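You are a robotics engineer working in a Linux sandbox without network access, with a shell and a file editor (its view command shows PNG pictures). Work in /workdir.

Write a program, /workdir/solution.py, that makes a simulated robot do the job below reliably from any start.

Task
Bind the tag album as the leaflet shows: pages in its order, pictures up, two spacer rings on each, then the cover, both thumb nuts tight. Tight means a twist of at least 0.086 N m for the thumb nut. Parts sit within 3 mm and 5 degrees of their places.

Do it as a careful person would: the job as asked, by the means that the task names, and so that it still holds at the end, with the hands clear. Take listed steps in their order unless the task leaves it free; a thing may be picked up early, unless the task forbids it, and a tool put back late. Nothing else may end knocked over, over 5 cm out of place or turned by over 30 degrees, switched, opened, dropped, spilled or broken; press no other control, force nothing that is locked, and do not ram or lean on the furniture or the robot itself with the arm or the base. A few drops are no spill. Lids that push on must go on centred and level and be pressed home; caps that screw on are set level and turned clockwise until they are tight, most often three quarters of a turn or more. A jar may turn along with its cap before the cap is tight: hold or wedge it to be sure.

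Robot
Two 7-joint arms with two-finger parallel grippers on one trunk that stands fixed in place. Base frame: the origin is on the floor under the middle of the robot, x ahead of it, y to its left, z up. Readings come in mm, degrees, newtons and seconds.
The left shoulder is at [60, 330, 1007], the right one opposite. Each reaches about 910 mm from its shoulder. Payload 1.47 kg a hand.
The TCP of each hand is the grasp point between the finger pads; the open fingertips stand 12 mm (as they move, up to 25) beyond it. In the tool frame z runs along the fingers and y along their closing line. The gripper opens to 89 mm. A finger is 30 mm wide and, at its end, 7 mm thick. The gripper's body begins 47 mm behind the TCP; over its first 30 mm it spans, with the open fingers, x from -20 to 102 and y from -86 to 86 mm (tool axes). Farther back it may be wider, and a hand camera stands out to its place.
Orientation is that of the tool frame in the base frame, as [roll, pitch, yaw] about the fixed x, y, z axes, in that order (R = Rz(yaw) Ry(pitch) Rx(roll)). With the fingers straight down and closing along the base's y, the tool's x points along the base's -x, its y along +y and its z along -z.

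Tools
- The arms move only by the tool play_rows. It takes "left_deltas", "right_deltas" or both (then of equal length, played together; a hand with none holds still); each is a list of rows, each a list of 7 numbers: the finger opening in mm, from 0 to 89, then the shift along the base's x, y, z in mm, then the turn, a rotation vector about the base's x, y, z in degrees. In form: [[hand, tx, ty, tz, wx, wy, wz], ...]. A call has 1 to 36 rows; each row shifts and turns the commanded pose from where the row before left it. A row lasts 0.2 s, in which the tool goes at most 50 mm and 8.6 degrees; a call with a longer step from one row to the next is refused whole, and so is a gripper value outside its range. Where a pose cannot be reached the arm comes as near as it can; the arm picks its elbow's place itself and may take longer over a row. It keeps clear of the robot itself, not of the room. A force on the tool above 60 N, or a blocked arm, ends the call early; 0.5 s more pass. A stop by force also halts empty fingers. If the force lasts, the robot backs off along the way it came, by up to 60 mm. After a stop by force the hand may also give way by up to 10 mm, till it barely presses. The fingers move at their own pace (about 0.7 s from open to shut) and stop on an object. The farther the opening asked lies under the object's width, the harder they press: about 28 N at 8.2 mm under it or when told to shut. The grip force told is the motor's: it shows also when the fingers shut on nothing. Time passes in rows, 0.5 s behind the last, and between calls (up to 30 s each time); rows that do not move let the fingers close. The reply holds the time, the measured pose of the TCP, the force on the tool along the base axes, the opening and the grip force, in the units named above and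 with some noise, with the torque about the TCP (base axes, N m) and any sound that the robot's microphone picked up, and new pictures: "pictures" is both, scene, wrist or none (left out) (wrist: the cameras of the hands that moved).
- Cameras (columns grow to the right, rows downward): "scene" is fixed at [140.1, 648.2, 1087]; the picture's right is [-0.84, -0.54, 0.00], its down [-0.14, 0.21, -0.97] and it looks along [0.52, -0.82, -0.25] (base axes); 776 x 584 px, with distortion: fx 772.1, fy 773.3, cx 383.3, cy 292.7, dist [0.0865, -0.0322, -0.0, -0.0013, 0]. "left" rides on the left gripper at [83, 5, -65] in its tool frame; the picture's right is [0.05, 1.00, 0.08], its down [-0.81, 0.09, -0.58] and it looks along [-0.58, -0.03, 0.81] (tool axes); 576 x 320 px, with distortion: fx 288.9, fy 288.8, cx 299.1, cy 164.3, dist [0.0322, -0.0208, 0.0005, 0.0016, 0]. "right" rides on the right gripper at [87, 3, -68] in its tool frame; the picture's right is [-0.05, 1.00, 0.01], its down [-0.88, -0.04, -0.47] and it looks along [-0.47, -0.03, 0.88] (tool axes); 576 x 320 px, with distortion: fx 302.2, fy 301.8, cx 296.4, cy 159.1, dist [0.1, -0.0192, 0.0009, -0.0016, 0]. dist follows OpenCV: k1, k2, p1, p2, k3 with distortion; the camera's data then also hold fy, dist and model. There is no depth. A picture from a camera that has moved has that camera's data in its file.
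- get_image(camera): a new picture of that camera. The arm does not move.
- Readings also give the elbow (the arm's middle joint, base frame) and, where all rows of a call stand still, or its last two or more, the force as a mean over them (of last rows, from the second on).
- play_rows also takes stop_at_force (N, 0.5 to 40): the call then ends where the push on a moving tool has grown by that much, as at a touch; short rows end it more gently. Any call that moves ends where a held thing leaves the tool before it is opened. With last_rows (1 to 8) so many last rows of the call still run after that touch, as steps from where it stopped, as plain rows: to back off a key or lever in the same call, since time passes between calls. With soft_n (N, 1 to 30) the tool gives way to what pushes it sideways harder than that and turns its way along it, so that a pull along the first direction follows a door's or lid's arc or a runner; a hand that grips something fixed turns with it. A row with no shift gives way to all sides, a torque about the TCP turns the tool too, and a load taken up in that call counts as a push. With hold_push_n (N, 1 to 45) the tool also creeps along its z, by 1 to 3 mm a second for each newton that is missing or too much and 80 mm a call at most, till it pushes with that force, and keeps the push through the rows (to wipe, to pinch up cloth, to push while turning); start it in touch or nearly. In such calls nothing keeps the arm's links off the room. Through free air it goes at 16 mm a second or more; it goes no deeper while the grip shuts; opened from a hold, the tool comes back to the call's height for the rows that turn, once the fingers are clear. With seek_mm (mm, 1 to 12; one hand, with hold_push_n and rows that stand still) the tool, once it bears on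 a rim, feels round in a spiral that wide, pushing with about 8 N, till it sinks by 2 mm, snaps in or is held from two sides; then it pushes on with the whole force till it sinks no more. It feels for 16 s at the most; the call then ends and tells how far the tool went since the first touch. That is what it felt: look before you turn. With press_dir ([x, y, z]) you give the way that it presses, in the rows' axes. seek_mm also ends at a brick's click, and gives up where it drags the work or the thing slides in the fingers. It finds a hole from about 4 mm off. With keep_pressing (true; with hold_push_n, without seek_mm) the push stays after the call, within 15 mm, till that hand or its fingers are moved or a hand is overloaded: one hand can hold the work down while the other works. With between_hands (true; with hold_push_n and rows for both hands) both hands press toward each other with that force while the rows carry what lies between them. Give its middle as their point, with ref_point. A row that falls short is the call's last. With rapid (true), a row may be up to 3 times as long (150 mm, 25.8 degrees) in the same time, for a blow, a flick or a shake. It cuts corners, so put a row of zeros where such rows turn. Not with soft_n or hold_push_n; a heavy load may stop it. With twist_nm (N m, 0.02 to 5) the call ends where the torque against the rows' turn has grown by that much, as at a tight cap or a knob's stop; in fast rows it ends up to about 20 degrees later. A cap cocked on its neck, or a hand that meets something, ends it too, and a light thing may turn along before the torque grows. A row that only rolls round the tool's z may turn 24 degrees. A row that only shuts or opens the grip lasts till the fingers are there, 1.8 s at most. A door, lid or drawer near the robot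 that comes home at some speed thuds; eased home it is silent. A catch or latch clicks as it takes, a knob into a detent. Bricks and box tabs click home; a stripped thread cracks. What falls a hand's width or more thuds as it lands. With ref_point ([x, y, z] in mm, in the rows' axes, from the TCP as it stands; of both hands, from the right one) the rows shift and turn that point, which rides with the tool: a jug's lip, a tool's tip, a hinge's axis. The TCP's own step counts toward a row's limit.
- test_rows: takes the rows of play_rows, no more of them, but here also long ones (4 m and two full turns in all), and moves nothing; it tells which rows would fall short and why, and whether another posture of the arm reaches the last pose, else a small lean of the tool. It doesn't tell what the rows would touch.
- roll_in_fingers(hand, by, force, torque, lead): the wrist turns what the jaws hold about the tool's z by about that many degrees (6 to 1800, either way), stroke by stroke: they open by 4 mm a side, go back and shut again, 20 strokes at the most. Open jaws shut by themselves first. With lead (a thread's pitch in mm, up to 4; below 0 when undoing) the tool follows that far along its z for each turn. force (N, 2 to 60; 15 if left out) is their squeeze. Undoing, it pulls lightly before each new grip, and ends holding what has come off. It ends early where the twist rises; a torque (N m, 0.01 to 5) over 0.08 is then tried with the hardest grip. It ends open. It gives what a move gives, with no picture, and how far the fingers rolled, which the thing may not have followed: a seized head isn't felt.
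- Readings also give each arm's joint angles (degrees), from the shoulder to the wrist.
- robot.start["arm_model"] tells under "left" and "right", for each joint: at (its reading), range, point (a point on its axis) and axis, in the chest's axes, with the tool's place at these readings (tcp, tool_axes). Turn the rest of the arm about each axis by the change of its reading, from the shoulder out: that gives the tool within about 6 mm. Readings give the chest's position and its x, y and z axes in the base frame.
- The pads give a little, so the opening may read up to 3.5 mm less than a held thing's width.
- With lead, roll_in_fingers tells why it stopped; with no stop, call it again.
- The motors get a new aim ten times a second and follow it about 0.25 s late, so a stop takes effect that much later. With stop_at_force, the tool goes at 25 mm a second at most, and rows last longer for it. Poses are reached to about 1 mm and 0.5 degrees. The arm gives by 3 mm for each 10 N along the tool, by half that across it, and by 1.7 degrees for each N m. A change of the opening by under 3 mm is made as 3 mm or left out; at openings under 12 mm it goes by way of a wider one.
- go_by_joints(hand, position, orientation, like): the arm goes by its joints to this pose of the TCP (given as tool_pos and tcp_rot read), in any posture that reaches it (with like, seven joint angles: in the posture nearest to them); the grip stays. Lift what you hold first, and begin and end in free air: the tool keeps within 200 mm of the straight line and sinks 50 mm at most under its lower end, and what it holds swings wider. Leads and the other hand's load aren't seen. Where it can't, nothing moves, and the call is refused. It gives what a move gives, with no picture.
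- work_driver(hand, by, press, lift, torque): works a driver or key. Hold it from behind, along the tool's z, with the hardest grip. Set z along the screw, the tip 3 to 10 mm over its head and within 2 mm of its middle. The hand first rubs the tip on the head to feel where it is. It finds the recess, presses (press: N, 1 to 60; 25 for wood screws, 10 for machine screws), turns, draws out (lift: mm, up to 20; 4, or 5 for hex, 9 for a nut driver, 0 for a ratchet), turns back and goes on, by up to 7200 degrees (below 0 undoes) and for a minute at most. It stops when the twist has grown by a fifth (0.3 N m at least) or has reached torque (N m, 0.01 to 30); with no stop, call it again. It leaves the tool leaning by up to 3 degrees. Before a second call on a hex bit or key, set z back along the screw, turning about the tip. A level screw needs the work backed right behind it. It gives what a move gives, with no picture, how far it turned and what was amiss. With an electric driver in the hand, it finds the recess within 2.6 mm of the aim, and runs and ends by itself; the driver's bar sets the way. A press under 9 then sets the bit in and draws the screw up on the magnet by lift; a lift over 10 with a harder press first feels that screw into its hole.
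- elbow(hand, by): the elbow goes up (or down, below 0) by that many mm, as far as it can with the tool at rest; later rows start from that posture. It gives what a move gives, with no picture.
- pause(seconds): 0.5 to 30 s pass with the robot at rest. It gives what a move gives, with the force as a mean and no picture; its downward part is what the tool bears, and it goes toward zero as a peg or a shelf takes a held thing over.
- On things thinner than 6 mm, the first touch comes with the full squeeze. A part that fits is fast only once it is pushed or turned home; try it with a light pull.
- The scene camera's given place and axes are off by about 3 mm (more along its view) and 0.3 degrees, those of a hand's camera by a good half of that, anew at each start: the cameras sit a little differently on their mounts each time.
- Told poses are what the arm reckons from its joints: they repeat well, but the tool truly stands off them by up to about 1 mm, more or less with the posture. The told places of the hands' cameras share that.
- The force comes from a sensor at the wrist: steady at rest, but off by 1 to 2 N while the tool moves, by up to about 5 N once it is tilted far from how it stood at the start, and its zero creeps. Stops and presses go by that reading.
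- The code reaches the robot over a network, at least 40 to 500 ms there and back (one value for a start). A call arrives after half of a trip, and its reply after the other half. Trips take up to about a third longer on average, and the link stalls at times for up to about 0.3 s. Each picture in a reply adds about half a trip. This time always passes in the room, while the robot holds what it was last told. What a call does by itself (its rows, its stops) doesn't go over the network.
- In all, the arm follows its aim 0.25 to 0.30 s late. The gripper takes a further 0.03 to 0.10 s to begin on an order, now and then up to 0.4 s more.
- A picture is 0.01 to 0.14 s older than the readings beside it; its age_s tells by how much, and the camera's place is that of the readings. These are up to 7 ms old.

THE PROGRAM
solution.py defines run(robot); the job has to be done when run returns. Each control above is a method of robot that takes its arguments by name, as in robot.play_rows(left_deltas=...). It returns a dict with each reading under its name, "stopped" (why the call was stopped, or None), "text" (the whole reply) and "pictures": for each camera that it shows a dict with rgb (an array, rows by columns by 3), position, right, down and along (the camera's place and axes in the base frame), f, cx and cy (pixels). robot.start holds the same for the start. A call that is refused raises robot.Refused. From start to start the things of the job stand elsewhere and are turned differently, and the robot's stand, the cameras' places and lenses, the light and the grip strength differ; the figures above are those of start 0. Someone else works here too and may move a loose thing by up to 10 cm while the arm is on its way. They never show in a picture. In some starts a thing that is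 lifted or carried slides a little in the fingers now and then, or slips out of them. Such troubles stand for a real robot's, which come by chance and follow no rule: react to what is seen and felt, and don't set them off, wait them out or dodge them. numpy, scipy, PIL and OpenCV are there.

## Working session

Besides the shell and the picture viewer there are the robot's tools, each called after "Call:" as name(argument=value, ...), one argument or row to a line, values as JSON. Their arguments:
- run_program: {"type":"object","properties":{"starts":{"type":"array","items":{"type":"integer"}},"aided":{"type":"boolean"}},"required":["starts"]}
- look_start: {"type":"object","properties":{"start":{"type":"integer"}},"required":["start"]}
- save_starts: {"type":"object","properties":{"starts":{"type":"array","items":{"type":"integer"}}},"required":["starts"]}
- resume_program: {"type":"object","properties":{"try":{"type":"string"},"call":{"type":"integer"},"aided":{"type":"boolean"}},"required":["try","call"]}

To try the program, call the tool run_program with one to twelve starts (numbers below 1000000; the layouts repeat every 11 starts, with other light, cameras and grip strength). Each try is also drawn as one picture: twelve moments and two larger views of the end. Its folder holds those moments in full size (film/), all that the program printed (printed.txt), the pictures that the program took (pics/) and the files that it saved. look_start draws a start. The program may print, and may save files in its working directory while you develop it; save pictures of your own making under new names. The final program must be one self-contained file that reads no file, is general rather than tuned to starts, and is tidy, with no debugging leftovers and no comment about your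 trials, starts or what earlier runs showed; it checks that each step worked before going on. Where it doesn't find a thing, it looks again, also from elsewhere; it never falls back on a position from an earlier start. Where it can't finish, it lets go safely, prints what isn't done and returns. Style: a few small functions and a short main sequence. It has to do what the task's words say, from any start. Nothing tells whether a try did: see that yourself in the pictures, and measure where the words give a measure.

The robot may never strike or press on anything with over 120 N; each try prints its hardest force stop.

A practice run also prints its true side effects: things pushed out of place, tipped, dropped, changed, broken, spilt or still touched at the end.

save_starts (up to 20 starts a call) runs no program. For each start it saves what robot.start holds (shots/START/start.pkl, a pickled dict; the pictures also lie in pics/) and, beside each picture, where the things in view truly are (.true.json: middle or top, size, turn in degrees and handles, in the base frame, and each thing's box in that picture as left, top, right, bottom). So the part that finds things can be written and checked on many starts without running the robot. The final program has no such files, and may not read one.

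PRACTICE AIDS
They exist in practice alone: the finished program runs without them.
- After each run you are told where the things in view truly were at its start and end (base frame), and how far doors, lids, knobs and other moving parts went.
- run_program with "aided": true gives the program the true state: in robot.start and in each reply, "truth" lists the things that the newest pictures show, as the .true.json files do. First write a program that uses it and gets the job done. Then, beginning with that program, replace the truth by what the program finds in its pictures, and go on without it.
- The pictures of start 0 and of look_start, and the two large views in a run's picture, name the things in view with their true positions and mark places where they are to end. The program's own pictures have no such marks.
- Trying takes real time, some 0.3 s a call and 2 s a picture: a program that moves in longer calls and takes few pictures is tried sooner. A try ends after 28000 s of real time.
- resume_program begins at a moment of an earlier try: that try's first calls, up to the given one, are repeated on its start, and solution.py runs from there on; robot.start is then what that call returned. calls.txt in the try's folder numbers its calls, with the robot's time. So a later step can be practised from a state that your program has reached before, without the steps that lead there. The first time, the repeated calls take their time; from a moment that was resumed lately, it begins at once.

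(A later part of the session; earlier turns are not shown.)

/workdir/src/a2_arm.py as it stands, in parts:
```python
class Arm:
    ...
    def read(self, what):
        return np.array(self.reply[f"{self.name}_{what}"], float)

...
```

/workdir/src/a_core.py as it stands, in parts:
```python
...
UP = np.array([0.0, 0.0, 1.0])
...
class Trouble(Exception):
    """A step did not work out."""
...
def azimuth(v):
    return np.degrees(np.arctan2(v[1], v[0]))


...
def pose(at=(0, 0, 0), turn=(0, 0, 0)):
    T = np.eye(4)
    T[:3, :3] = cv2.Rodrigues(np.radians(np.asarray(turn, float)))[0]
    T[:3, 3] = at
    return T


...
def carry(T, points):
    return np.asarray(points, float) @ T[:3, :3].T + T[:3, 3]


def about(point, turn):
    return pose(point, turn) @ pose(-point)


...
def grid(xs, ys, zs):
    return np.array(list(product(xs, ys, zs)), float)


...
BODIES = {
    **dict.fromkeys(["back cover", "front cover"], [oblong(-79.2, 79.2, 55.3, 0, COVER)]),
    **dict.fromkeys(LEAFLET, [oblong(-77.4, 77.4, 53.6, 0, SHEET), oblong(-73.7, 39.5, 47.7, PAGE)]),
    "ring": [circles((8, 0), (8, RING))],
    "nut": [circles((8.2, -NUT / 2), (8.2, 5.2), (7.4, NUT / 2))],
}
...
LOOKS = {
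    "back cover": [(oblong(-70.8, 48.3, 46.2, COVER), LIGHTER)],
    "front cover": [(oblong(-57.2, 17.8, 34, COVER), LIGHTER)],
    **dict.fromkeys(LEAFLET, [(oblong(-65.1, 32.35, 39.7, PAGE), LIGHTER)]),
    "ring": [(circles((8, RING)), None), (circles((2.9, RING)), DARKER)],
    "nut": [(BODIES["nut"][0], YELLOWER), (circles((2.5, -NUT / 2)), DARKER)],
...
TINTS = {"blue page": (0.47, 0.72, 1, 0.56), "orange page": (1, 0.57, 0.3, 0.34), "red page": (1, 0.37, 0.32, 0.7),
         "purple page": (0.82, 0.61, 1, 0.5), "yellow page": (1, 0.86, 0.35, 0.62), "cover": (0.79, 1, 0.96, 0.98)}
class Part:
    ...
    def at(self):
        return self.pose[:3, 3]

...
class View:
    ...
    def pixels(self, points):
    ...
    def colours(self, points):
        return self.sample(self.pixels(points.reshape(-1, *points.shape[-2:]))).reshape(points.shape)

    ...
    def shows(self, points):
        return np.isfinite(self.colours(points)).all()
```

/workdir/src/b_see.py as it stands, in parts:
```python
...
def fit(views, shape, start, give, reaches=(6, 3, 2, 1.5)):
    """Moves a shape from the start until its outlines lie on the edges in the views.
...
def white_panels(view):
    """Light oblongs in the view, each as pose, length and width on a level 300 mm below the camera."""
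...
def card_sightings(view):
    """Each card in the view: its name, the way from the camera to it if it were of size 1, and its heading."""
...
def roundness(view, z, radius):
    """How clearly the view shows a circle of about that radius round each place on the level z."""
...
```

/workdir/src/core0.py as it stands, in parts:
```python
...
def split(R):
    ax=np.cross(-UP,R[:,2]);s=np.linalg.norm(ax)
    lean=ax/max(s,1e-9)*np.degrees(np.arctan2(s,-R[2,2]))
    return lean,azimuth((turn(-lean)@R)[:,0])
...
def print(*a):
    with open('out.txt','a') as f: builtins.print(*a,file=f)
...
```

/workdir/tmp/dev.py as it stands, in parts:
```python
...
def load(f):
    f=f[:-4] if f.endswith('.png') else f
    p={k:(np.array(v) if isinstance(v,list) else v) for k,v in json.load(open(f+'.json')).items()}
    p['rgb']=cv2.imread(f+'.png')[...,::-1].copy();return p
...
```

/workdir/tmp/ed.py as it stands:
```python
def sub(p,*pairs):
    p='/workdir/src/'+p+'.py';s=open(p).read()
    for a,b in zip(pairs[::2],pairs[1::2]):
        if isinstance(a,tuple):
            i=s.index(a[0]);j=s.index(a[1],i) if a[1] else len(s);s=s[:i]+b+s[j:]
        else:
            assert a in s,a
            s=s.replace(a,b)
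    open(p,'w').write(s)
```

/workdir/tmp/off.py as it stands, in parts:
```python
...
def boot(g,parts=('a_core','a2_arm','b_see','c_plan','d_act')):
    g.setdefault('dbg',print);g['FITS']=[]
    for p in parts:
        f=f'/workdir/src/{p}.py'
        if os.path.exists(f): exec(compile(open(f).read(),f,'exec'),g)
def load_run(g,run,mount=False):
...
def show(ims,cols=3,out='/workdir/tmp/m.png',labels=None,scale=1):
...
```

View /workdir/tmp/m.png

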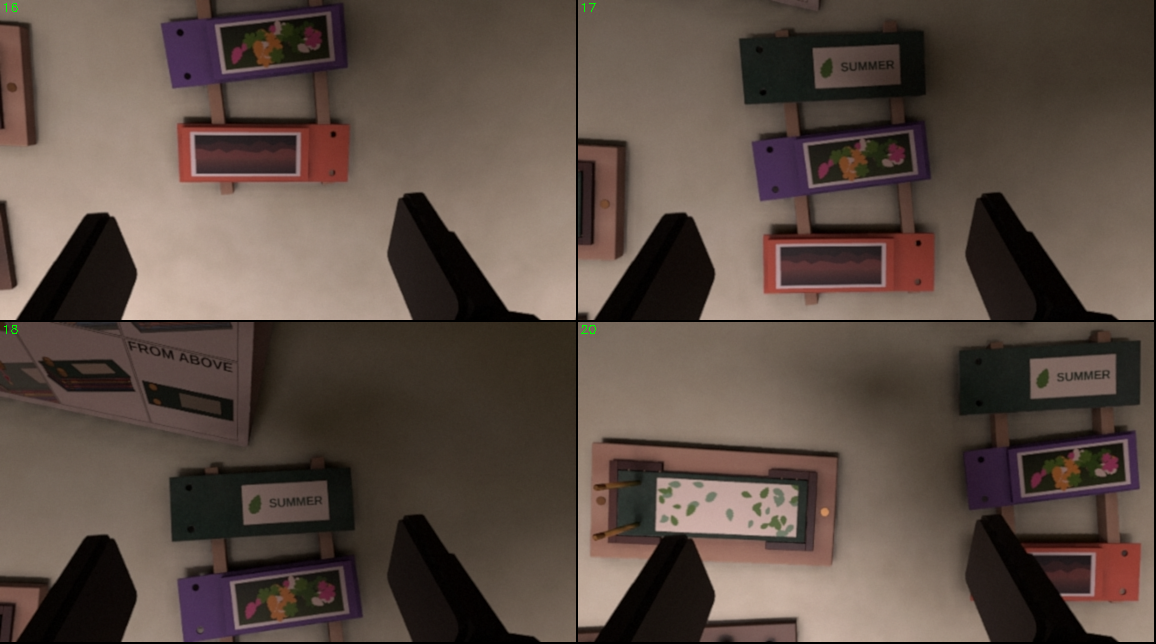

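```bash
cd /workdir; cat > tmp/t71.py <<'E'
"""collect card-sighting features for all surveys of many runs, labelled by the run's truth at start"""
import sys;sys.path.insert(0,'tmp')
from off import *
import warnings,re;warnings.simplefilter('ignore')
boot(globals())
def feats(view):
    for panel, length, width in white_panels(view):
        def tint(xs, ys=(-0.2, 0, 0.2), rank=50):
            return view.tint(carry(panel, grid(xs, ys, [0]) * (length, width, 0)), rank)
        along = np.linspace(-0.4, 0.4, 15)
        white, margin = tint(along, (-0.47, -0.45, -0.43, 0.43, 0.45, 0.47), 75), tint((-0.55, -0.54, 0.54, 0.55))
        looks = np.r_[margin / white / (margin / white).max(), tint(along)[1] / white[1]]
        yield panel,length,width,looks,white,margin,tint(along),tint(along,rank=25)
out=[]
for run in sorted(glob.glob('runs/02[37]_start*'))+sorted(glob.glob('runs/02[012]_start*')):
    run=run[5:]
    try: arms,V=load_run(globals(),run,True)
    except Exception as e: print(run,e);continue
    S=[v for v in V if 'survey' in v.tag][:24]
    if len(S)<24 or V[0] is not S[0]: continue
    F=pickle.load(open(f'runs/{run}/fits.pkl','rb')) if os.path.exists(f'runs/{run}/fits.pkl') else []
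    first={}
    for n,s,T,m,js in F:
        if n in TINTS or 'cover' in n: first.setdefault(n,(T,s))
    for v in S:
        for panel,l,w,looks,white,margin,mid,mid25 in feats(v):
            lab='none'
            for n,(T,s) in first.items():
                c=carry(T,LOOKS[n][0][0].mean(0)*s)
                if norm(v.pixels(c)-v.pixels(panel[:3,3]))<12: lab=n
            out.append((run,v.id,lab,l,w,looks,white,margin,mid,mid25))
pickle.dump(out,open('tmp/sight.pkl','wb'));print(len(out),len({o[0] for o in out}))
E
time python tmp/t71.py; python - <<'E'
import pickle,numpy as np
np.set_printoptions(precision=2,suppress=True,linewidth=200)
o=pickle.load(open('/workdir/tmp/sight.pkl','rb'))
for n in sorted({x[2] for x in o}):
    L=np.array([x[5] for x in o if x[2]==n]);L=L[np.isfinite(L).all(1)]
    print(n,len(L));print(np.percentile(L,[0,2,50,98,100],axis=0).T)
for x in o:
    if x[0]=='027_start33' and x[2]=='purple page': print(x[1],x[5],x[6],x[7])
E
```

```text
0 0
real	1m22.582s
user	1m17.186s
sys	0m3.219s
```

```bash
cd /workdir; sed -i 's/ or V\[0\] is not S\[0\]//; s/+sorted(glob.glob(.runs\/02\[012\]_start\*.))//' tmp/t71.py; ls runs | sed 's/_start.*//' | uniq -c | tail -14 | tr '\n' ';'; time python tmp/t71.py; cat > tmp/t72.py <<'E'
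import pickle,numpy as np
np.set_printoptions(precision=2,suppress=True,linewidth=200)
o=pickle.load(open('/workdir/tmp/sight.pkl','rb'))
for n in sorted({x[2] for x in o}):
    L=np.array([x[5] for x in o if x[2]==n]);L=L[np.isfinite(L).all(1)]
    print(n,len(L),*np.percentile(L,[0,2,50,98,100],axis=0).T)
for x in o:
    if x[0]=='027_start33' and x[2]=='purple page': print(x[1],x[5],x[6],x[7])
E
python tmp/t72.py
```

```text
      2 013;      4 014;      1 015;      1 016;      1 017;      4 018;      6 020;      8 021;     11 022;     11 023;      1 024;      1 025;      1 026;     12 027;3649 23
back cover 466 [0.72 0.74 0.8  0.91 1.  ] [0.86 0.96 1.   1.   1.  ] [0.79 0.86 0.97 1.   1.  ] [0.75 0.81 0.96 1.02 1.05]
blue page 517 [0.36 0.39 0.47 0.56 0.63] [0.59 0.62 0.7  0.77 0.81] [1. 1. 1. 1. 1.] [0.42 0.49 0.55 0.6  0.69]
front cover 593 [0.68 0.71 0.77 0.85 0.95] [0.96 0.97 1.   1.   1.  ] [0.67 0.75 0.96 1.   1.  ] [0.77 0.88 0.98 1.14 1.4 ]
none 433 [0.74 0.75 1.   1.   1.  ] [0.3  0.33 0.84 1.   1.  ] [0.23 0.26 0.48 1.   1.  ] [0.3  0.31 0.66 1.03 1.14]
orange page 481 [1. 1. 1. 1. 1.] [0.49 0.54 0.61 0.69 0.76] [0.08 0.1  0.3  0.47 0.5 ] [0.24 0.27 0.34 0.41 0.44]
purple page 274 [0.74 0.77 0.84 0.94 0.94] [0.54 0.55 0.62 0.68 0.75] [1. 1. 1. 1. 1.] [0.38 0.42 0.5  0.57 0.69]
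red page 509 [1. 1. 1. 1. 1.] [0.27 0.28 0.39 0.47 0.57] [0.03 0.07 0.29 0.49 0.56] [0.59 0.62 0.71 0.77 0.81]
yellow page 341 [1. 1. 1. 1. 1.] [0.75 0.8  0.88 0.93 0.94] [0.08 0.1  0.33 0.53 0.57] [0.51 0.55 0.62 0.67 0.69]
16 [0.78 0.6  1.   0.39] [0.66 0.62 0.71] [0.32 0.22 0.43]
16 [0.78 0.59 1.   0.38] [0.68 0.63 0.72] [0.32 0.23 0.43]
17 [0.77 0.6  1.   0.42] [0.92 0.92 1.05] [0.46 0.35 0.68]
17 [0.79 0.62 1.   0.44] [0.92 0.91 1.07] [0.46 0.35 0.68]
17 [0.77 0.6  1.   0.43] [0.94 0.92 1.07] [0.46 0.35 0.68]
18 [0.79 0.62 1.   0.46] [1.21 1.24 1.41] [0.6  0.48 0.88]
18 [0.77 0.61 1.   0.44] [1.28 1.29 1.43] [0.6  0.48 0.87]
20 [0.82 0.64 1.   0.47] [0.84 0.83 0.98] [0.42 0.32 0.6 ]
20 [0.8  0.61 1.   0.45] [0.86 0.86 0.98] [0.42 0.32 0.6 ]
20 [0.8  0.62 1.   0.46] [0.85 0.85 0.99] [0.42 0.32 0.61]
20 [0.8  0.61 1.   0.46] [0.86 0.85 1.  ] [0.42 0.32 0.61]
20 [0.78 0.59 1.   0.45] [0.86 0.86 0.98] [0.42 0.32 0.61]
real	1m11.020s
user	1m11.073s
sys	0m2.348s
```

```bash
cd /workdir; cat > tmp/t73.py <<'E'
"""hole-end features for all surveys of runs, labelled by the next close fit"""
import sys;sys.path.insert(0,'tmp')
from off import *
import warnings,re;warnings.simplefilter('ignore')
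boot(globals())
out=[]
for run in sorted(glob.glob('runs/02[37]_start*')):
    run=run[5:]
    arms,V=load_run(globals(),run,True)
    S=[v for v in V if 'survey' in v.tag]
    F=pickle.load(open(f'runs/{run}/fits.pkl','rb'))
    if run=='027_start33': S=S[:24*5];F=[f for f in F if f[4][0]<240]
    elif run.startswith('023'): S=S[:48]
    for v in S:
        near={}
        for n,s,T,m,js in sorted(F,key=lambda f:abs(f[4][0]-v.id)):
            if (n in TINTS or 'cover' in n) and m>.8 and T[2,3]<805: near.setdefault((n,js[0]>v.id),(T,s))
        for panel, length, width in white_panels(v):
            for (n,_),(T,s) in near.items():
                c=carry(T,LOOKS[n][0][0].mean(0)*s)
                if norm(v.pixels(c)-v.pixels(panel[:3,3]))<6:
                    if panel[:3,0]@T[:3,0]<0: panel=panel@pose(turn=UP*180)
                    inset=LOOKS[n][0][0];span=np.ptp(inset[:,0])
                    g=grid(np.arange(-120,121,1.),np.arange(-36,37,1.),[0]).reshape(241,73,3)*length/span
                    out.append((run,v.id,n,T[2,3],np.float16(v.colours(carry(panel,g))/v.white),length,width));break
pickle.dump(out,open('tmp/ends.pkl','wb'));print(len(out))
E
time python tmp/t73.py; cat > tmp/t74.py <<'E'
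import sys;sys.path.insert(0,'tmp')
from off import *
import warnings,collections;warnings.simplefilter('ignore')
boot(globals())
O=pickle.load(open('tmp/ends.pkl','rb'))
def samp(im,xs,ys):
    g=grid(xs,ys,[0]);return cv2.remap(np.float32(im),np.float32(np.c_[g[:,1]+36,g[:,0]+120])[None],None,cv2.INTER_LINEAR,borderValue=(np.nan,)*3)[0]
R=[]
for run,i,n,z,im,l,w in O:
    card,inset=BODIES[n][0],LOOKS[n][0][0];mid,span=inset.mean(0),np.ptp(inset[:,0]);W=span*w/l
    tint=lambda xs,ys=np.array([-.2,0,.2])*W:np.percentile(samp(im,xs,ys),50,axis=0)+.01
    margin=tint(np.array([-.55,-.54,.54,.55])*span);he=card[:,0].max()-mid[0]-np.array([4,6,8])
    a,b=(np.nan_to_num(norm(np.log(tint(e*he)/margin)),nan=.5) for e in(1,-1))
    R.append((a,b))
R=np.array(R);d=R[:,1]-R[:,0]
for n in LOOKS:
    k=np.array([o[2]==n for o in O])
    if k.any(): print(n,k.sum(),'ok',(d[k]>.2).sum(),'none',(abs(d[k])<=.2).sum(),'wrong',(d[k]<-.2).sum(),np.percentile(R[k],[2,50,98],axis=0).T.ravel())
C=collections.Counter((o[0],o[2],'wrong' if x<-.2 else 'none') for o,x in zip(O,d) if x<=.2);print(C.most_common(14))
ims=[];L=[];seen=set()
for o,x,r in sorted(zip(O,d,R),key=lambda t:t[1]):
    if x<=.2 and (o[0],o[2]) not in seen and len(ims)<32:
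        seen.add((o[0],o[2]));ims.append(np.float32(o[4]).transpose(1,0,2)*150);L.append(f'{o[0][-2:]} {o[1]} {r[0]:.2f} {r[1]:.2f}')
show(ims,4,labels=L,scale=1.3)
E
python tmp/t74.py
```

```text
4261
back cover 511 ok 485 none 25 wrong 1 [0.02 0.21 1.1  0.5  1.65 2.15]
front cover 1024 ok 870 none 109 wrong 45 [0.02 0.27 1.53 0.5  1.81 2.46]
blue page 592 ok 536 none 50 wrong 6 [0.02 0.25 1.03 0.5  1.06 1.48]
orange page 648 ok 586 none 55 wrong 7 [0.03 0.3  1.75 0.5  1.26 2.42]
purple page 350 ok 275 none 74 wrong 1 [0.03 0.23 0.73 0.5  0.88 1.42]
yellow page 412 ok 347 none 54 wrong 11 [0.02 0.26 1.8  0.5  1.05 1.99]
red page 724 ok 576 none 138 wrong 10 [0.04 0.39 1.62 0.5  1.5  2.98]
[(('027_start33', 'front cover', 'none'), 40), (('027_start33', 'red page', 'none'), 31), (('027_start33', 'purple page', 'none'), 25), (('023_start22', 'red page', 'none'), 20), (('023_start27', 'red page', 'none'), 20), (('027_start34', 'red page', 'none'), 19), (('027_start33', 'front cover', 'wrong'), 17), (('027_start38', 'orange page', 'none'), 17), (('027_start34', 'front cover', 'none'), 16), (('027_start39', 'red page', 'none'), 15), (('027_start42', 'front cover', 'none'), 14), (('023_start23', 'yellow page', 'none'), 13), (('023_start23', 'front cover', 'none'), 13), (('027_start35', 'front cover', 'wrong'), 12)]
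real	2m0.926s
user	2m1.302s
sys	0m4.488s
```

View /workdir/tmp/m.png

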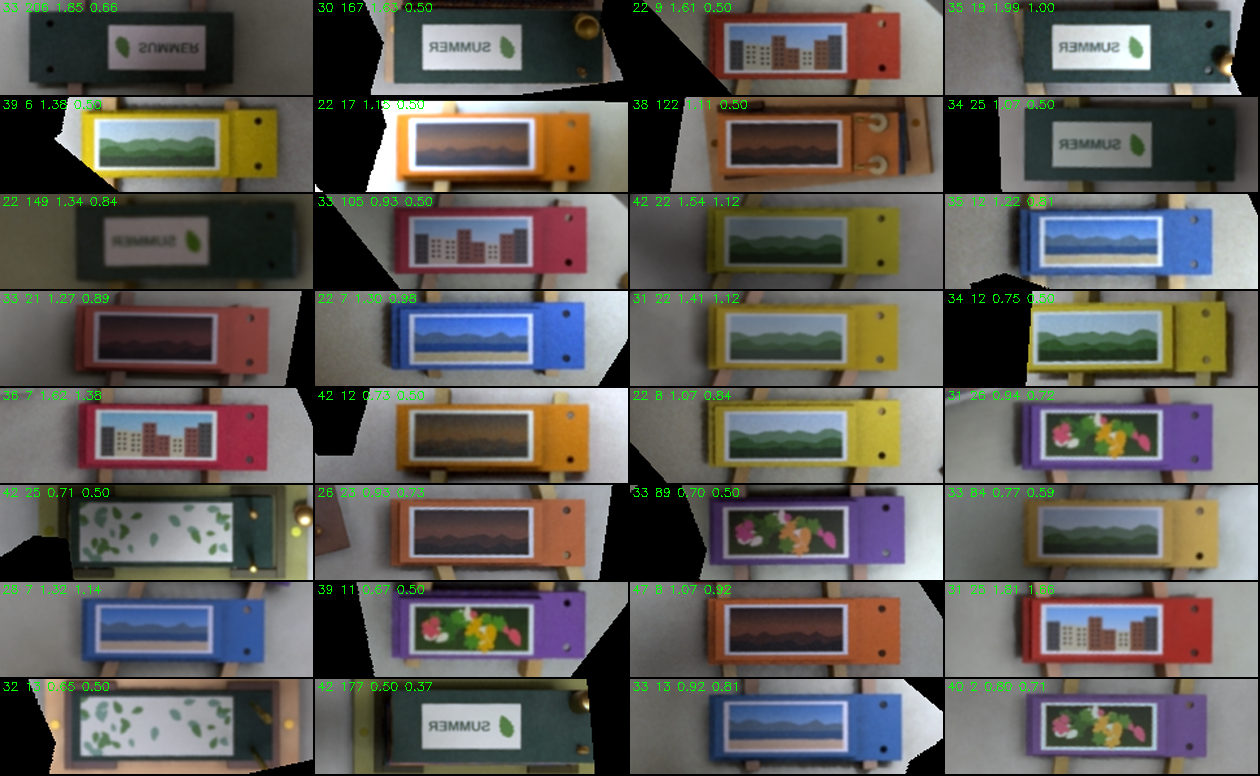

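```bash
cd /workdir; cat > tmp/t75.py <<'E'
import sys;sys.path.insert(0,'tmp')
from off import *
import warnings,collections;warnings.simplefilter('ignore')
boot(globals())
O=[o for o in pickle.load(open('tmp/ends.pkl','rb')) if not(o[0]=='027_start33' and o[2]=='front cover' and 190<o[1]<216)]
def samp(im,xs,ys):
    g=grid(xs,ys,[0]);return cv2.remap(im,np.float32(np.c_[g[:,1]+36,g[:,0]+120])[None],None,cv2.INTER_LINEAR,borderValue=(np.nan,)*3)[0]
IM=[np.float32(o[4]) for o in O]
def ev(offs,ys=(-.2,0,.2)):
  R=[]
  for (run,i,n,z,_,l,w),im in zip(O,IM):
    card,inset=BODIES[n][0],LOOKS[n][0][0];mid,span=inset.mean(0),np.ptp(inset[:,0]);W=span*w/l
    tint=lambda xs,ys=np.array(ys)*W:np.median(samp(im,xs,ys),axis=0)+.01
    margin=tint(np.array([-.55,-.54,.54,.55])*span);he=card[:,0].max()-mid[0]-np.array(offs)
    R.append([np.nan_to_num(norm(np.log(tint(e*he)/margin)),nan=.5) for e in(1,-1)])
  R=np.array(R);d=R[:,1]-R[:,0];s=''
  for n in LOOKS:
    k=np.array([o[2]==n for o in O])
    if k.any(): s+=f' {n[:3]} {(abs(d[k])<=.2).sum()}/{(d[k]<-.2).sum()}'
  print(offs,s);return R,d
for offs in [(4,6,8),(7,9,11),(9,11,13),(11,13,15),(13,15,17),(15,17,19)]: ev(offs)
R,d=ev((10,12,14))
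ims=[];L=[];seen=set()
for o,x,r in sorted(zip(O,d,R),key=lambda t:t[1]):
    if x<=.2 and (o[0],o[2]) not in seen and len(ims)<20:
        seen.add((o[0],o[2]));ims.append(np.float32(o[4]).transpose(1,0,2)*150);L.append(f'{o[0][-2:]} {o[1]} {r[0]:.2f} {r[1]:.2f}')
show(ims,4,labels=L,scale=1.2)
E
python tmp/t75.py
```

```text
(4, 6, 8)  bac 25/1 fro 101/38 blu 50/6 ora 55/7 pur 74/1 yel 54/11 red 138/10
(7, 9, 11)  bac 25/0 fro 106/37 blu 25/0 ora 37/2 pur 59/0 yel 20/7 red 90/0
(9, 11, 13)  bac 35/0 fro 94/30 blu 21/0 ora 43/2 pur 55/0 yel 19/7 red 87/0
(11, 13, 15)  bac 60/2 fro 79/26 blu 20/0 ora 42/2 pur 56/0 yel 19/7 red 89/0
(13, 15, 17)  bac 74/3 fro 64/24 blu 18/0 ora 34/2 pur 56/0 yel 19/6 red 87/0
(15, 17, 19)  bac 92/6 fro 58/26 blu 19/0 ora 15/2 pur 50/0 yel 19/6 red 81/0
(10, 12, 14)  bac 42/0 fro 88/29 blu 22/0 ora 42/2 pur 56/0 yel 19/7 red 89/0
```

View /workdir/tmp/m.png

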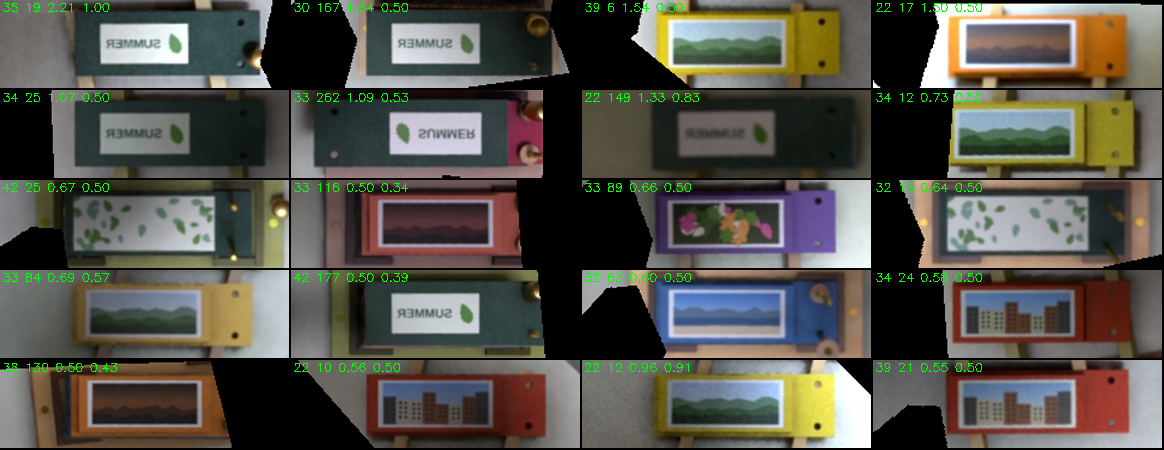

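```bash
cd /workdir; cat > tmp/t76.py <<'E'
"""pooled hole-end test on all close fits and all surveys"""
import sys;sys.path.insert(0,'tmp')
from off import *
import warnings,re;warnings.simplefilter('ignore')
boot(globals())
def pts(n,s):
    panel=LOOKS[n][0][0]
    margin=grid((panel[:,0].min()-4.5,panel[:,0].max()+4.5),(-8,0,8),[panel[0,2]])
    end=grid((69,71.5,74),(-4,0,4),[BODIES[n][0][:,2].max()])
    return margin*s,end*s,about(panel.mean(0)*s,UP*180)
out=[]
for run in sorted(glob.glob('runs/02[237]_start*')):
    run=run[5:]
    arms,V=load_run(globals(),run,True)
    F=[f for f in pickle.load(open(f'runs/{run}/fits.pkl','rb')) if f[0] not in('ring','nut') and f[3]>.75]
    def rec(kind,n,s,T,vs):
        m,e,flip=pts(n,s)
        out.append((run,kind,n,[v.id for v in vs],T,[(v.colours(carry(T,m))/v.white,v.colours(carry(T,e))/v.white,v.colours(carry(T@flip,e))/v.white) for v in vs]))
    for n,s,T,m,js in F: rec(V[js[-1]].tag,n,s,T,[V[j] for j in js])
    S=[v for v in V if 'survey' in v.tag]
    for k in range(0,len(S),24):
        vs=S[k:k+24];done=set()
        for n,s,T,m,js in F:
            if js[0]>vs[-1].id and n not in done:
                done.add(n);P=Part(n,T,s)
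                see=[v for v in vs if v.shows(carry(T,P.looks[0][0]))]
                if not see: continue
                T2,mm,_=fit(see,P.looks,T,(5,5,5,2,2,3))
                if mm>.6: rec('survey',n,s,T2,see)
pickle.dump(out,open('tmp/ends2.pkl','wb'));print(len(out))
E
time python tmp/t76.py; cat > tmp/t77.py <<'E'
import pickle,numpy as np,collections,warnings;warnings.simplefilter('ignore')
from numpy.linalg import norm
np.set_printoptions(precision=2,suppress=True,linewidth=200)
O=pickle.load(open('tmp/ends2.pkl','rb'))
print(collections.Counter(o[1] for o in O))
R=[]
for run,kind,n,ids,T,C in O:
    u=np.array([[norm(np.log((np.median(e,0)+.1)/(np.median(m,0)+.1))) for e in (a,b)] for m,a,b in C])
    R.append(np.nanmedian(u,0))
R=np.array(R)
for sv in (1,0):
  for n in sorted({o[2] for o in O}):
    k=np.array([o[2]==n and (o[1]=='survey')==sv for o in O]);r=R[k]
    print(sv,n,k.sum(),'nan',np.isnan(r).sum(0),'ahead',np.nanpercentile(r[:,0],[50,98,100]),'behind',np.nanpercentile(r[:,1],[0,2,50]),'diff',np.nanpercentile(r[:,1]-r[:,0],[0,2]))
for o,r in zip(O,R):
    if r[1]-r[0]<.15 or r[0]>.75: print(o[0],o[1][:30],o[2],o[3][:3],r)
E
python tmp/t77.py | cut -c1-170 | head -70
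```

```text
2017
Counter({'thread/aim_at_posts/study/look': 711, 'fetch/thread/probe/look': 379, 'survey': 338, 'reach/examine/study/look': 252, 'on_posts/examine/study/look': 125, 'look_
1 back cover 39 nan [1 1] ahead [0.15 0.47 0.54] behind [0.91 0.92 1.27] diff [0.74 0.76]
1 blue page 47 nan [0 0] ahead [0.12 0.44 0.49] behind [0.64 0.74 0.94] diff [0.36 0.41]
1 front cover 70 nan [0 2] ahead [0.13 0.89 1.43] behind [0.48 0.83 1.56] diff [-0.95  0.42]
1 orange page 48 nan [0 2] ahead [0.15 0.46 0.83] behind [0.49 0.62 1.07] diff [0.36 0.41]
1 purple page 48 nan [1 1] ahead [0.11 0.51 0.52] behind [0.48 0.48 0.74] diff [0.02 0.07]
1 red page 45 nan [0 0] ahead [0.11 0.42 0.45] behind [0.71 0.97 1.31] diff [0.59 0.64]
1 yellow page 41 nan [0 0] ahead [0.13 0.58 0.81] behind [0.46 0.52 0.85] diff [0.09 0.17]
0 back cover 35 nan [20 23] ahead [0.75 1.07 1.11] behind [0.6  0.62 1.22] diff [-0.2  -0.18]
0 blue page 279 nan [154 165] ahead [0.18 1.17 1.31] behind [0.52 0.66 1.02] diff [-0.2   0.03]
0 front cover 273 nan [126 115] ahead [0.26 1.25 1.64] behind [0.22 0.53 1.66] diff [-1.3  -0.52]
0 orange page 264 nan [129 144] ahead [0.16 1.   1.44] behind [0.39 0.57 1.16] diff [-0.64 -0.14]
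0 purple page 357 nan [242 241] ahead [0.21 0.99 1.76] behind [0.3  0.44 0.92] diff [-0.7  -0.17]
0 red page 225 nan [105 133] ahead [0.2  1.3  1.56] behind [0.61 0.87 1.56] diff [-0.45  0.07]
0 yellow page 246 nan [104 118] ahead [0.19 0.95 1.36] behind [0.55 0.6  0.98] diff [-0.72 -0.28]
022_start12 thread/aim_at_posts/study/look blue page [53, 54] [1.31  nan]
022_start12 thread/aim_at_posts/study/look purple page [91, 92] [1.76  nan]
022_start12 thread/aim_at_posts/study/look yellow page [98, 99] [1.06 0.75]
022_start13 fetch/thread/probe/look blue page [48] [0.44 0.52]
022_start13 thread/aim_at_posts/study/look red page [157] [0.55 0.61]
022_start15 thread/aim_at_posts/study/look back cover [38, 39] [0.83  nan]
022_start15 thread/aim_at_posts/study/look purple page [97, 98] [0.84  nan]
022_start15 on_posts/examine/study/look red page [119, 120] [0.79 1.8 ]
022_start16 thread/aim_at_posts/study/look purple page [161, 162] [0.58 0.58]
022_start16 thread/aim_at_posts/study/look yellow page [181, 182] [0.56 0.68]
022_start16 on_posts/examine/study/look red page [190, 191] [1.03  nan]
022_start17 thread/aim_at_posts/study/look back cover [38, 39] [1.11 0.91]
022_start17 on_posts/examine/study/look blue page [41, 42] [1.11  nan]
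022_start17 thread/aim_at_posts/study/look blue page [45, 46] [1.04 1.49]
022_start17 thread/aim_at_posts/study/look orange page [64, 65] [1.04 1.52]
022_start17 thread/aim_at_posts/study/look orange page [76, 77] [1.44 0.8 ]
022_start17 thread/aim_at_posts/study/look purple page [83, 84] [0.92 1.65]
022_start17 thread/aim_at_posts/study/look yellow page [96] [1.35 0.99]
022_start17 fetch/thread/probe/look yellow page [97] [1.36 0.64]
022_start17 thread/aim_at_posts/study/look yellow page [102, 103] [0.87 1.39]
022_start17 thread/aim_at_posts/study/look red page [121, 122] [0.79 2.15]
022_start17 fetch/aim_at_posts/study/look front cover [142, 143] [0.99 2.38]
022_start20 thread/aim_at_posts/study/look blue page [57, 58] [0.89 0.95]
022_start20 on_posts/examine/study/look purple page [79, 80] [0.98 1.19]
022_start20 on_posts/examine/study/look red page [117, 118] [0.95 2.05]
022_start20 fetch/aim_at_posts/study/look front cover [142, 143] [0.88 2.33]
022_start20 fetch/aim_at_posts/study/look front cover [154, 155] [0.89 2.31]
023_start22 thread/aim_at_posts/study/look back cover [34, 35] [0.83 1.23]
023_start22 on_posts/examine/study/look blue page [38, 39] [0.76 1.01]
023_start22 reach/examine/study/look yellow page [91, 92] [0.82  nan]
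023_start22 reach/examine/study/look red page [111, 112] [0.78  nan]
023_start22 thread/aim_at_posts/study/look red page [170, 171] [1.33 0.89]
023_start22 survey orange page [15, 16, 17] [0.83 1.79]
023_start24 thread/aim_at_posts/study/look back cover [46, 47] [0.75 0.67]
023_start28 thread/aim_at_posts/study/look orange page [82, 83] [0.51 0.39]
023_start29 thread/aim_at_posts/study/look blue page [65, 66] [0.82  nan]
023_start30 thread/aim_at_posts/study/look back cover [38, 39] [0.88 1.42]
023_start30 reach/examine/study/look red page [112, 113] [0.75  nan]
023_start30 ready_card/examine/study/look front cover [133, 134] [1.   2.09]
023_start30 thread/aim_at_posts/study/look red page [137, 138] [1.36  nan]
023_start31 on_posts/examine/study/look purple page [79, 80] [1.18 0.97]
023_start31 on_posts/examine/study/look red page [117, 118] [1.56  nan]
023_start31 thread/aim_at_posts/study/look red page [133, 134] [1.26 1.34]
027_start26 look_for/examine/study/look yellow page [98, 99] [0.5  0.63]
027_start26 thread/aim_at_posts/study/look yellow page [116, 117] [0.48 0.63]
027_start33 thread/aim_at_posts/study/look blue page [51, 52] [0.71 0.69]
027_start33 thread/aim_at_posts/study/look orange page [70, 71] [0.7 0.6]
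027_start33 thread/aim_at_posts/study/look yellow page [153, 154] [0.5  0.57]
027_start33 thread/aim_at_posts/study/look yellow page [161, 162] [0.54 0.57]
027_start33 reach/examine/study/look front cover [186, 187] [0.85 1.17]
027_start33 reach/examine/study/look front cover [216, 217] [1.64 0.34]
027_start33 look_for/examine/study/look front cover [221, 222] [0.97 0.22]
027_start33 fetch/aim_at_posts/study/look front cover [227, 228] [1.25  nan]
027_start33 tighten/examine/study/look front cover [235, 236] [1.24 0.49]
027_start33 survey purple page [16, 17, 18] [0.52 0.54]
real	0m57.765s
user	0m55.690s
sys	0m1.669s
```

```bash
cd /workdir; python - <<'E'
s=open('tmp/t76.py').read()
s=s.replace("margin=grid((panel[:,0].min()-4.5,panel[:,0].max()+4.5),(-8,0,8),[panel[0,2]])","x=BODIES[n][0][:,0].min();margin=grid([min(panel[:,0].min()-4.5,x+7)],(-8,-4,0,4,8),[panel[0,2]])")
s=s.replace("grid((69,71.5,74),","grid(x-np.array([10,12.5,15]),")
s=s.replace("(v.colours(carry(T,m))/v.white,v.colours(carry(T,e))/v.white,v.colours(carry(T@flip,e))/v.white)","[v.colours(carry(X,p))/v.white for X in (T@flip,T) for p in (m,e)]")
open('tmp/t76.py','w').write(s)
s=open('tmp/t77.py').read()
s=s.replace("for e in (a,b)] for m,a,b in C]","for m,e in (c[:2],c[2:])] for c in C]").replace("print(collections.Counter(o[1] for o in O))","O=[o for o in O if 'aim_at' not in o[1] and 'probe' not in o[1]]").replace("r[1]-r[0]<.15 or r[0]>.75","r[1]-r[0]<.2 or r[0]>.4 or r[1]<.4")
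open('tmp/t77.py','w').write(s)
E
python tmp/t76.py; python tmp/t77.py | cut -c1-170 | head -60
```

```text
2017
1 back cover 39 nan [1 0] ahead [0.07 0.3  0.41] behind [0.64 0.71 1.09] diff [0.57 0.58]
1 blue page 47 nan [0 0] ahead [0.05 0.22 0.47] behind [0.63 0.69 0.94] diff [0.6  0.64]
1 front cover 70 nan [0 1] ahead [0.05 0.3  1.57] behind [0.1  0.34 1.34] diff [-1.47  0.26]
1 orange page 48 nan [0 0] ahead [0.06 0.24 0.26] behind [0.53 0.6  0.89] diff [0.34 0.35]
1 purple page 48 nan [0 1] ahead [0.04 0.23 0.31] behind [0.47 0.48 0.74] diff [0.42 0.43]
1 red page 45 nan [0 0] ahead [0.04 0.15 0.16] behind [0.68 0.83 1.25] diff [0.66 0.78]
1 yellow page 41 nan [0 0] ahead [0.05 0.23 0.25] behind [0.49 0.49 0.76] diff [0.39 0.42]
0 back cover 0 nan [0 0] ahead nan behind nan diff nan
0 blue page 75 nan [19 18] ahead [0.1  0.5  0.61] behind [0.66 0.71 0.93] diff [0.32 0.39]
0 front cover 143 nan [34 19] ahead [0.07 0.81 1.64] behind [0.04 0.22 1.46] diff [-1.52 -0.82]
0 orange page 84 nan [15 22] ahead [0.09 0.43 0.45] behind [0.38 0.44 0.92] diff [0.24 0.29]
0 purple page 72 nan [24 13] ahead [0.1  0.75 0.77] behind [0.42 0.46 0.75] diff [-0.03  0.07]
0 red page 69 nan [11 20] ahead [0.05 0.49 0.85] behind [0.59 0.6  1.28] diff [0.52 0.57]
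0 yellow page 89 nan [11 20] ahead [0.08 0.92 1.05] behind [0.45 0.48 0.83] diff [-0.41  0.09]
022_start12 reach/examine/study/look yellow page [89, 90] [0.54 0.63]
022_start12 on_posts/examine/study/look yellow page [94, 95] [1.02 0.61]
022_start13 survey front cover [206] [0.08 0.29]
022_start14 ready_card/examine/study/look purple page [79, 80] [0.61 0.94]
022_start16 ready_card/examine/study/look orange page [125, 126] [0.42 0.8 ]
022_start16 on_posts/examine/study/look orange page [132, 133] [0.44  nan]
022_start16 on_posts/examine/study/look red page [190, 191] [0.51  nan]
022_start17 on_posts/examine/study/look blue page [41, 42] [0.61  nan]
022_start20 on_posts/examine/study/look purple page [79, 80] [0.3  0.42]
023_start22 reach/examine/study/look yellow page [91, 92] [1.05  nan]
023_start31 on_posts/examine/study/look purple page [79, 80] [0.68 0.84]
023_start31 on_posts/examine/study/look red page [117, 118] [0.85 1.5 ]
023_start47 ready_card/examine/study/look purple page [116, 117] [0.77 0.74]
023_start47 survey blue page [53] [0.47 1.23]
023_start47 survey back cover [53] [0.41 1.14]
027_start33 look_for/examine/study/look blue page [41, 42] [0.51 0.82]
027_start33 look_for/examine/study/look yellow page [149, 150] [0.83 0.96]
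027_start33 reach/examine/study/look front cover [216, 217] [1.64 0.12]
027_start33 look_for/examine/study/look front cover [221, 222] [0.89 0.04]
027_start33 tighten/examine/study/look front cover [235, 236] [0.94 0.12]
027_start33 survey front cover [206, 207, 209] [1.57 0.1 ]
027_start35 reach/examine/study/look purple page [98, 99] [0.75 1.81]
027_start35 reach/examine/study/look yellow page [129, 130] [0.6  1.31]
027_start38 reach/examine/study/look orange page [87, 88] [0.45 0.98]
027_start43 look_for/examine/study/look orange page [62, 63] [0.14 0.38]
027_start43 reach/examine/study/look front cover [139, 140] [0.01 0.32]
```

```bash
cd /workdir; cp -r src src_027; cd tmp; python - <<'E'
from ed import sub
sub('b_see',('def card_sightings(view):','def roundness('),'''def card_sightings(view):
    """Each card in the view: its name, the way from the camera to its panel if it were of size 1, and its heading."""
    for panel, length, width in white_panels(view):
        def tint(xs, ys=(-0.2, 0, 0.2), rank=50):
            return view.tint(carry(panel, grid(xs, ys, [0]) * (length, width, 0)), rank)

        along = np.linspace(-0.4, 0.4, 15)
        white, margin = tint(along, (-0.47, -0.45, -0.43, 0.43, 0.45, 0.47), 75), tint((-0.55, -0.54, 0.54, 0.55))
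        looks = np.r_[margin / white / (margin / white).max(), tint(along)[1] / white[1]]
        name = min(TINTS, key=lambda name: norm(looks - TINTS[name]))
        if norm(looks - TINTS[name]) < 0.5:
            if name == "cover":
                name = "back cover" if length > 2.37 * width else "front cover"
            yield name, (panel[:3, 3] - view.eye) * np.ptp(LOOKS[name][0][0][:, 0]) / length, azimuth(panel[:3, 0])


def end_for_end(card):
    """The pose in which the card has its panel in the same place and its holes at the other end."""
    return card.pose @ about(card.looks[0][0].mean(0), UP * 180)


def end_contrasts(views, card):
    """How much the colour changes across the end without holes: in the card's pose, and end for end."""
    panel, end = card.looks[0][0], card.body[:, 0].min()
    sides = (grid([min(panel[:, 0].min() - 4.5, end + 7)], range(-8, 9, 4), panel[:1, 2]),
             grid(end - np.array([10, 12.5, 15]), (-4, 0, 4), BODIES[card.name][0][-1:, 2]))
    tints = np.array([[[view.tint(carry(T, side)) + 0.1 for view in views] for T in (card.pose, end_for_end(card))]
                      for side in sides])
    return np.nan_to_num(np.nanmedian(norm(np.log(tints[0] / tints[1]), axis=2), axis=1), nan=0.35)


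def find_cards(views, size):
    """The cards that the views show, by name; their size, unless known, is that at which the views agree."""
    seen, fitted, cards = {name: {} for name in LOOKS}, {}, {}
    for view in views:
        for name, way, heading in card_sightings(view):
            seen[name][view] = way, heading
    sizes = [norm(a.eye - b.eye) / norm(sightings[a][0] - sightings[b][0]) for sightings in seen.values()
             for a, b in product(sightings, repeat=2) if norm(a.eye - b.eye) > 50]
    if not (size or sizes):
        raise Trouble("no cards are in sight")
    size, give = size or np.median(sizes), (5, 5, 5, 2, 2, 3, 0 if size else 0.02)
    for name, sightings in seen.items():
        looks = Part(name, pose(), size).looks
        guesses = [pose(view.eye + size * way, UP * heading) for view, (way, heading) in sightings.items()]
        fits = [fit(list(sightings), looks, guess @ pose(-looks[0][0].mean(0)), give) for guess in guesses]
        if fits:
            fitted[name] = max(fits, key=lambda result: result[1])
    size *= np.median([scale for _, _, scale in fitted.values()] or 1)
    for name, (T, matched, _) in fitted.items():
        card = Part(name, T, size)
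        this_way, other_way = end_contrasts(seen[name], card)
        if matched > 0.3 and abs(this_way - other_way) > 0.1:
            cards[name] = card if this_way > other_way else Part(name, end_for_end(card), size)
    return cards


''')
E
cd ..; grep -n "^def grid" -A4 src/a_core.py; cat > tmp/t78.py <<'E'
"""find_cards: old against new on all surveys"""
import sys;sys.path.insert(0,'tmp')
from off import *
import warnings,re;warnings.simplefilter('ignore')
boot(globals());new=find_cards
old={};old['dbg']=print
for p in('a_core','a2_arm','b_see'): exec(open(f'src_027/{p}.py').read(),old)
N=0
for run in sorted(sum((glob.glob(f'runs/{r}_start*') for r in sys.argv[1:]),[])):
    run=run[5:]
    arms,V=load_run(globals(),run,True);S=[v for v in V if 'survey' in v.tag];size=None
    for k in range(0,min(len(S)-23,24*4),24):
        vs=S[k:k+24];a=old['find_cards'](vs,size);b=new(vs,size);N+=1
        sa,sb=(next(iter(c.values())).size for c in(a,b));size=size or sb;msg=''
        if abs(sa-sb)>.002: msg+=f' size {sa:.4f} {sb:.4f}'
        for n in {*a,*b}:
            if n not in a: msg+=f' +{n}{b[n].at.round()}'
            elif n not in b: msg+=f' -{n}{a[n].at.round()}'
            elif norm(a[n].at-b[n].at)>2: msg+=f' {n}{a[n].at.round()}->{b[n].at.round()}'
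        if k==0 and len(b)!=7: msg+=f' ONLY {len(b)}'
        if msg: print(run,k//24,msg,flush=True)
print(N)
E
(python tmp/t78.py 027 022 > tmp/o1.txt &  python tmp/t78.py 023 021 020 > tmp/o2.txt; wait); cat tmp/o1.txt tmp/o2.txt | cut -c1-200
```

```text
91:def grid(xs, ys, zs):
92-    return np.array(list(product(xs, ys, zs)), float)
93-
94-
95-def oblong(start, end, width, *zs):
022_start16 1  +back cover[733. -87. 758.]
022_start21 2  +yellow page[729.  87. 773.]
027_start33 0  +purple page[ 726. -462.  756.]
027_start33 1  +purple page[ 726. -461.  756.]
027_start33 3  front cover[ 789. -500.  757.]->[ 789. -460.  757.]
46
020_start0 0  yellow page[676. 129. 755.]->[679. 132. 748.] purple page[ 726. -463.  755.]->[ 726. -463.  758.] ONLY 6
020_start2 1  purple page[738.  45. 759.]->[777. 360. 746.]
020_start3 1  +purple page[739.  99. 781.]
020_start7 1  front cover[ 737. -172.  754.]->[723.  82. 792.] +yellow page[573. 370. 754.]
021_start1 2  front cover[713. 202. 790.]->[713. 203. 787.]
021_start10 0  +yellow page[ 653. -194.  747.]Traceback (most recent call last):
  File "/workdir/tmp/t78.py", line 14, in <genexpr>
    sa,sb=(next(iter(c.values())).size for c in(a,b));size=size or sb;msg=''
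           ~~~~^^^^^^^^^^^^^^^^^^
StopIteration

The above exception was the direct cause of the following exception:

Traceback (most recent call last):
  File "/workdir/tmp/t78.py", line 14, in <module>
    sa,sb=(next(iter(c.values())).size for c in(a,b));size=size or sb;msg=''
    ^^^^^
RuntimeError: generator raised StopIteration
```

```bash
cd /workdir; python - <<'E'
import glob,re,numpy as np
B=[];O=[];R=[];C=[]
for f in sorted(glob.glob('runs/02[0127]_start*/out.txt')):
    for l in open(f):
        m=re.search(r'THREAD (\w+).* (-?[\d.]+) *$',l)
        if m:
            v=float(m[2]);n=m[1]
            if 'start33' in f and n=='nut': continue
            (B if n=='nut' and '4.5, 0' in l else O if n=='nut' else R if n=='ring' else C).append(v)
for n,x in zip('beside on ring card'.split(),(B,O,R,C)): print(n,len(x),np.sort(x)[:8],np.median(x),np.sort(x)[-8:])
E
```

```text
beside 65 [-0.6  0.6  1.3  1.4  1.6  1.9  1.9  2. ] 3.2 [4.2 4.2 4.4 4.5 4.6 4.7 4.7 7.8]
on 96 [-1.8 -1.6 -1.  -0.8 -0.7 -0.7 -0.5 -0.5] 1.3 [4.7 5.1 5.3 6.1 8.1 8.9 9.  9.5]
ring 440 [-9.2 -4.7 -4.6 -4.5 -4.3 -4.3 -4.3 -4.3] -3.2 [4.9 5.  5.  5.  5.1 5.2 5.5 6.1]
card 291 [-7.7 -6.3 -2.  -2.  -1.9 -1.9 -1.8 -1.8] -0.6 [6.9 7.  7.1 7.1 7.2 7.2 7.6 8.6]
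```

```bash
cd /workdir; cat >> tmp/off.py <<'E'
def surveys(V):
    out=[];last=-9
    for v in V:
        if 'survey' in v.tag:
            if v.id!=last+1 or (v.arm.name=='left' and out[-1][-1].arm.name=='right'): out.append([])
            out[-1].append(v);last=v.id
    return [s for s in out if len({v.arm.name for v in s})==2]
E
python - <<'E'
s=open('/workdir/tmp/t78.py').read()
s=s.replace("for k in range(0,min(len(S)-23,24*4),24):","for k,vs in enumerate(surveys(V)[:4]):").replace("vs=S[k:k+24];","").replace("k//24","k,len(vs)").replace("next(iter(c.values())).size","next(iter(c.values())).size if c else size")
open('/workdir/tmp/t78.py','w').write(s)
E
(python tmp/t78.py 023 > tmp/o1.txt &  python tmp/t78.py 021 020 > tmp/o2.txt; wait); cat tmp/o1.txt tmp/o2.txt | cut -c1-200; grep -h "stock" runs/022_start16/out.txt | cut -c1-330 | head -3
```

```text
023_start22 0 26  blue page[752.  69. 753.]->[750.  68. 755.]
023_start30 3 24  +front cover[715. 103. 799.]
023_start47 3 24  +front cover[ 887. -201.  758.] +purple page[752.  70. 782.]
44
020_start0 0 20  yellow page[676. 129. 755.]->[679. 132. 748.] purple page[ 726. -463.  755.]->[ 726. -463.  758.] ONLY 6
020_start3 1 18  +purple page[739.  99. 781.]
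020_start7 0 20  ONLY 6
021_start1 2 24  front cover[713. 202. 790.]->[713. 203. 787.]
021_start10 0 26  +yellow page[ 653. -194.  747.]
021_start3 1 24  +front cover[735.  99. 803.]
021_start3 3 24  +front cover[683.  92. 801.]
021_start9 1 24  front cover[ 726. -496.  758.]->[ 726. -495.  760.]
45
stock 1.0513929749578967 741.9155998124801 {'back cover': array([733.67, -87.01, 758.27]), 'front cover': array([ 658.71, -396.24,  754.29]), 'blue page': array([ 562.06, -367.01,  753.79]), 'orange page': array([818.01, 200.54, 754.21]), 'purple page': array([ 753.49, -386.71,  754.19]), 'yellow page': array([717.18, 186.94, 75
stock 1.0513929749578967 741.9155998124801 {'front cover': array([ 658.73, -396.13,  753.77]), 'blue page': array([733.81, -87.78, 764.14]), 'orange page': array([787.18, 198.95, 754.29]), 'purple page': array([ 753.54, -386.93,  754.11]), 'yellow page': array([697.49, 184.36, 753.99]), 'red page': array([597.88, 180.77, 754.77]
stock 1.0513929749578967 741.9155998124801 {'front cover': array([ 658.84, -396.19,  753.24]), 'blue page': array([733.98, -87.91, 764.17]), 'orange page': array([752.55, 197.87, 754.66]), 'purple page': array([ 753.69, -386.63,  754.04]), 'yellow page': array([671.34, 180.88, 754.18]), 'red page': array([583.95, 178.94, 753.98]
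```

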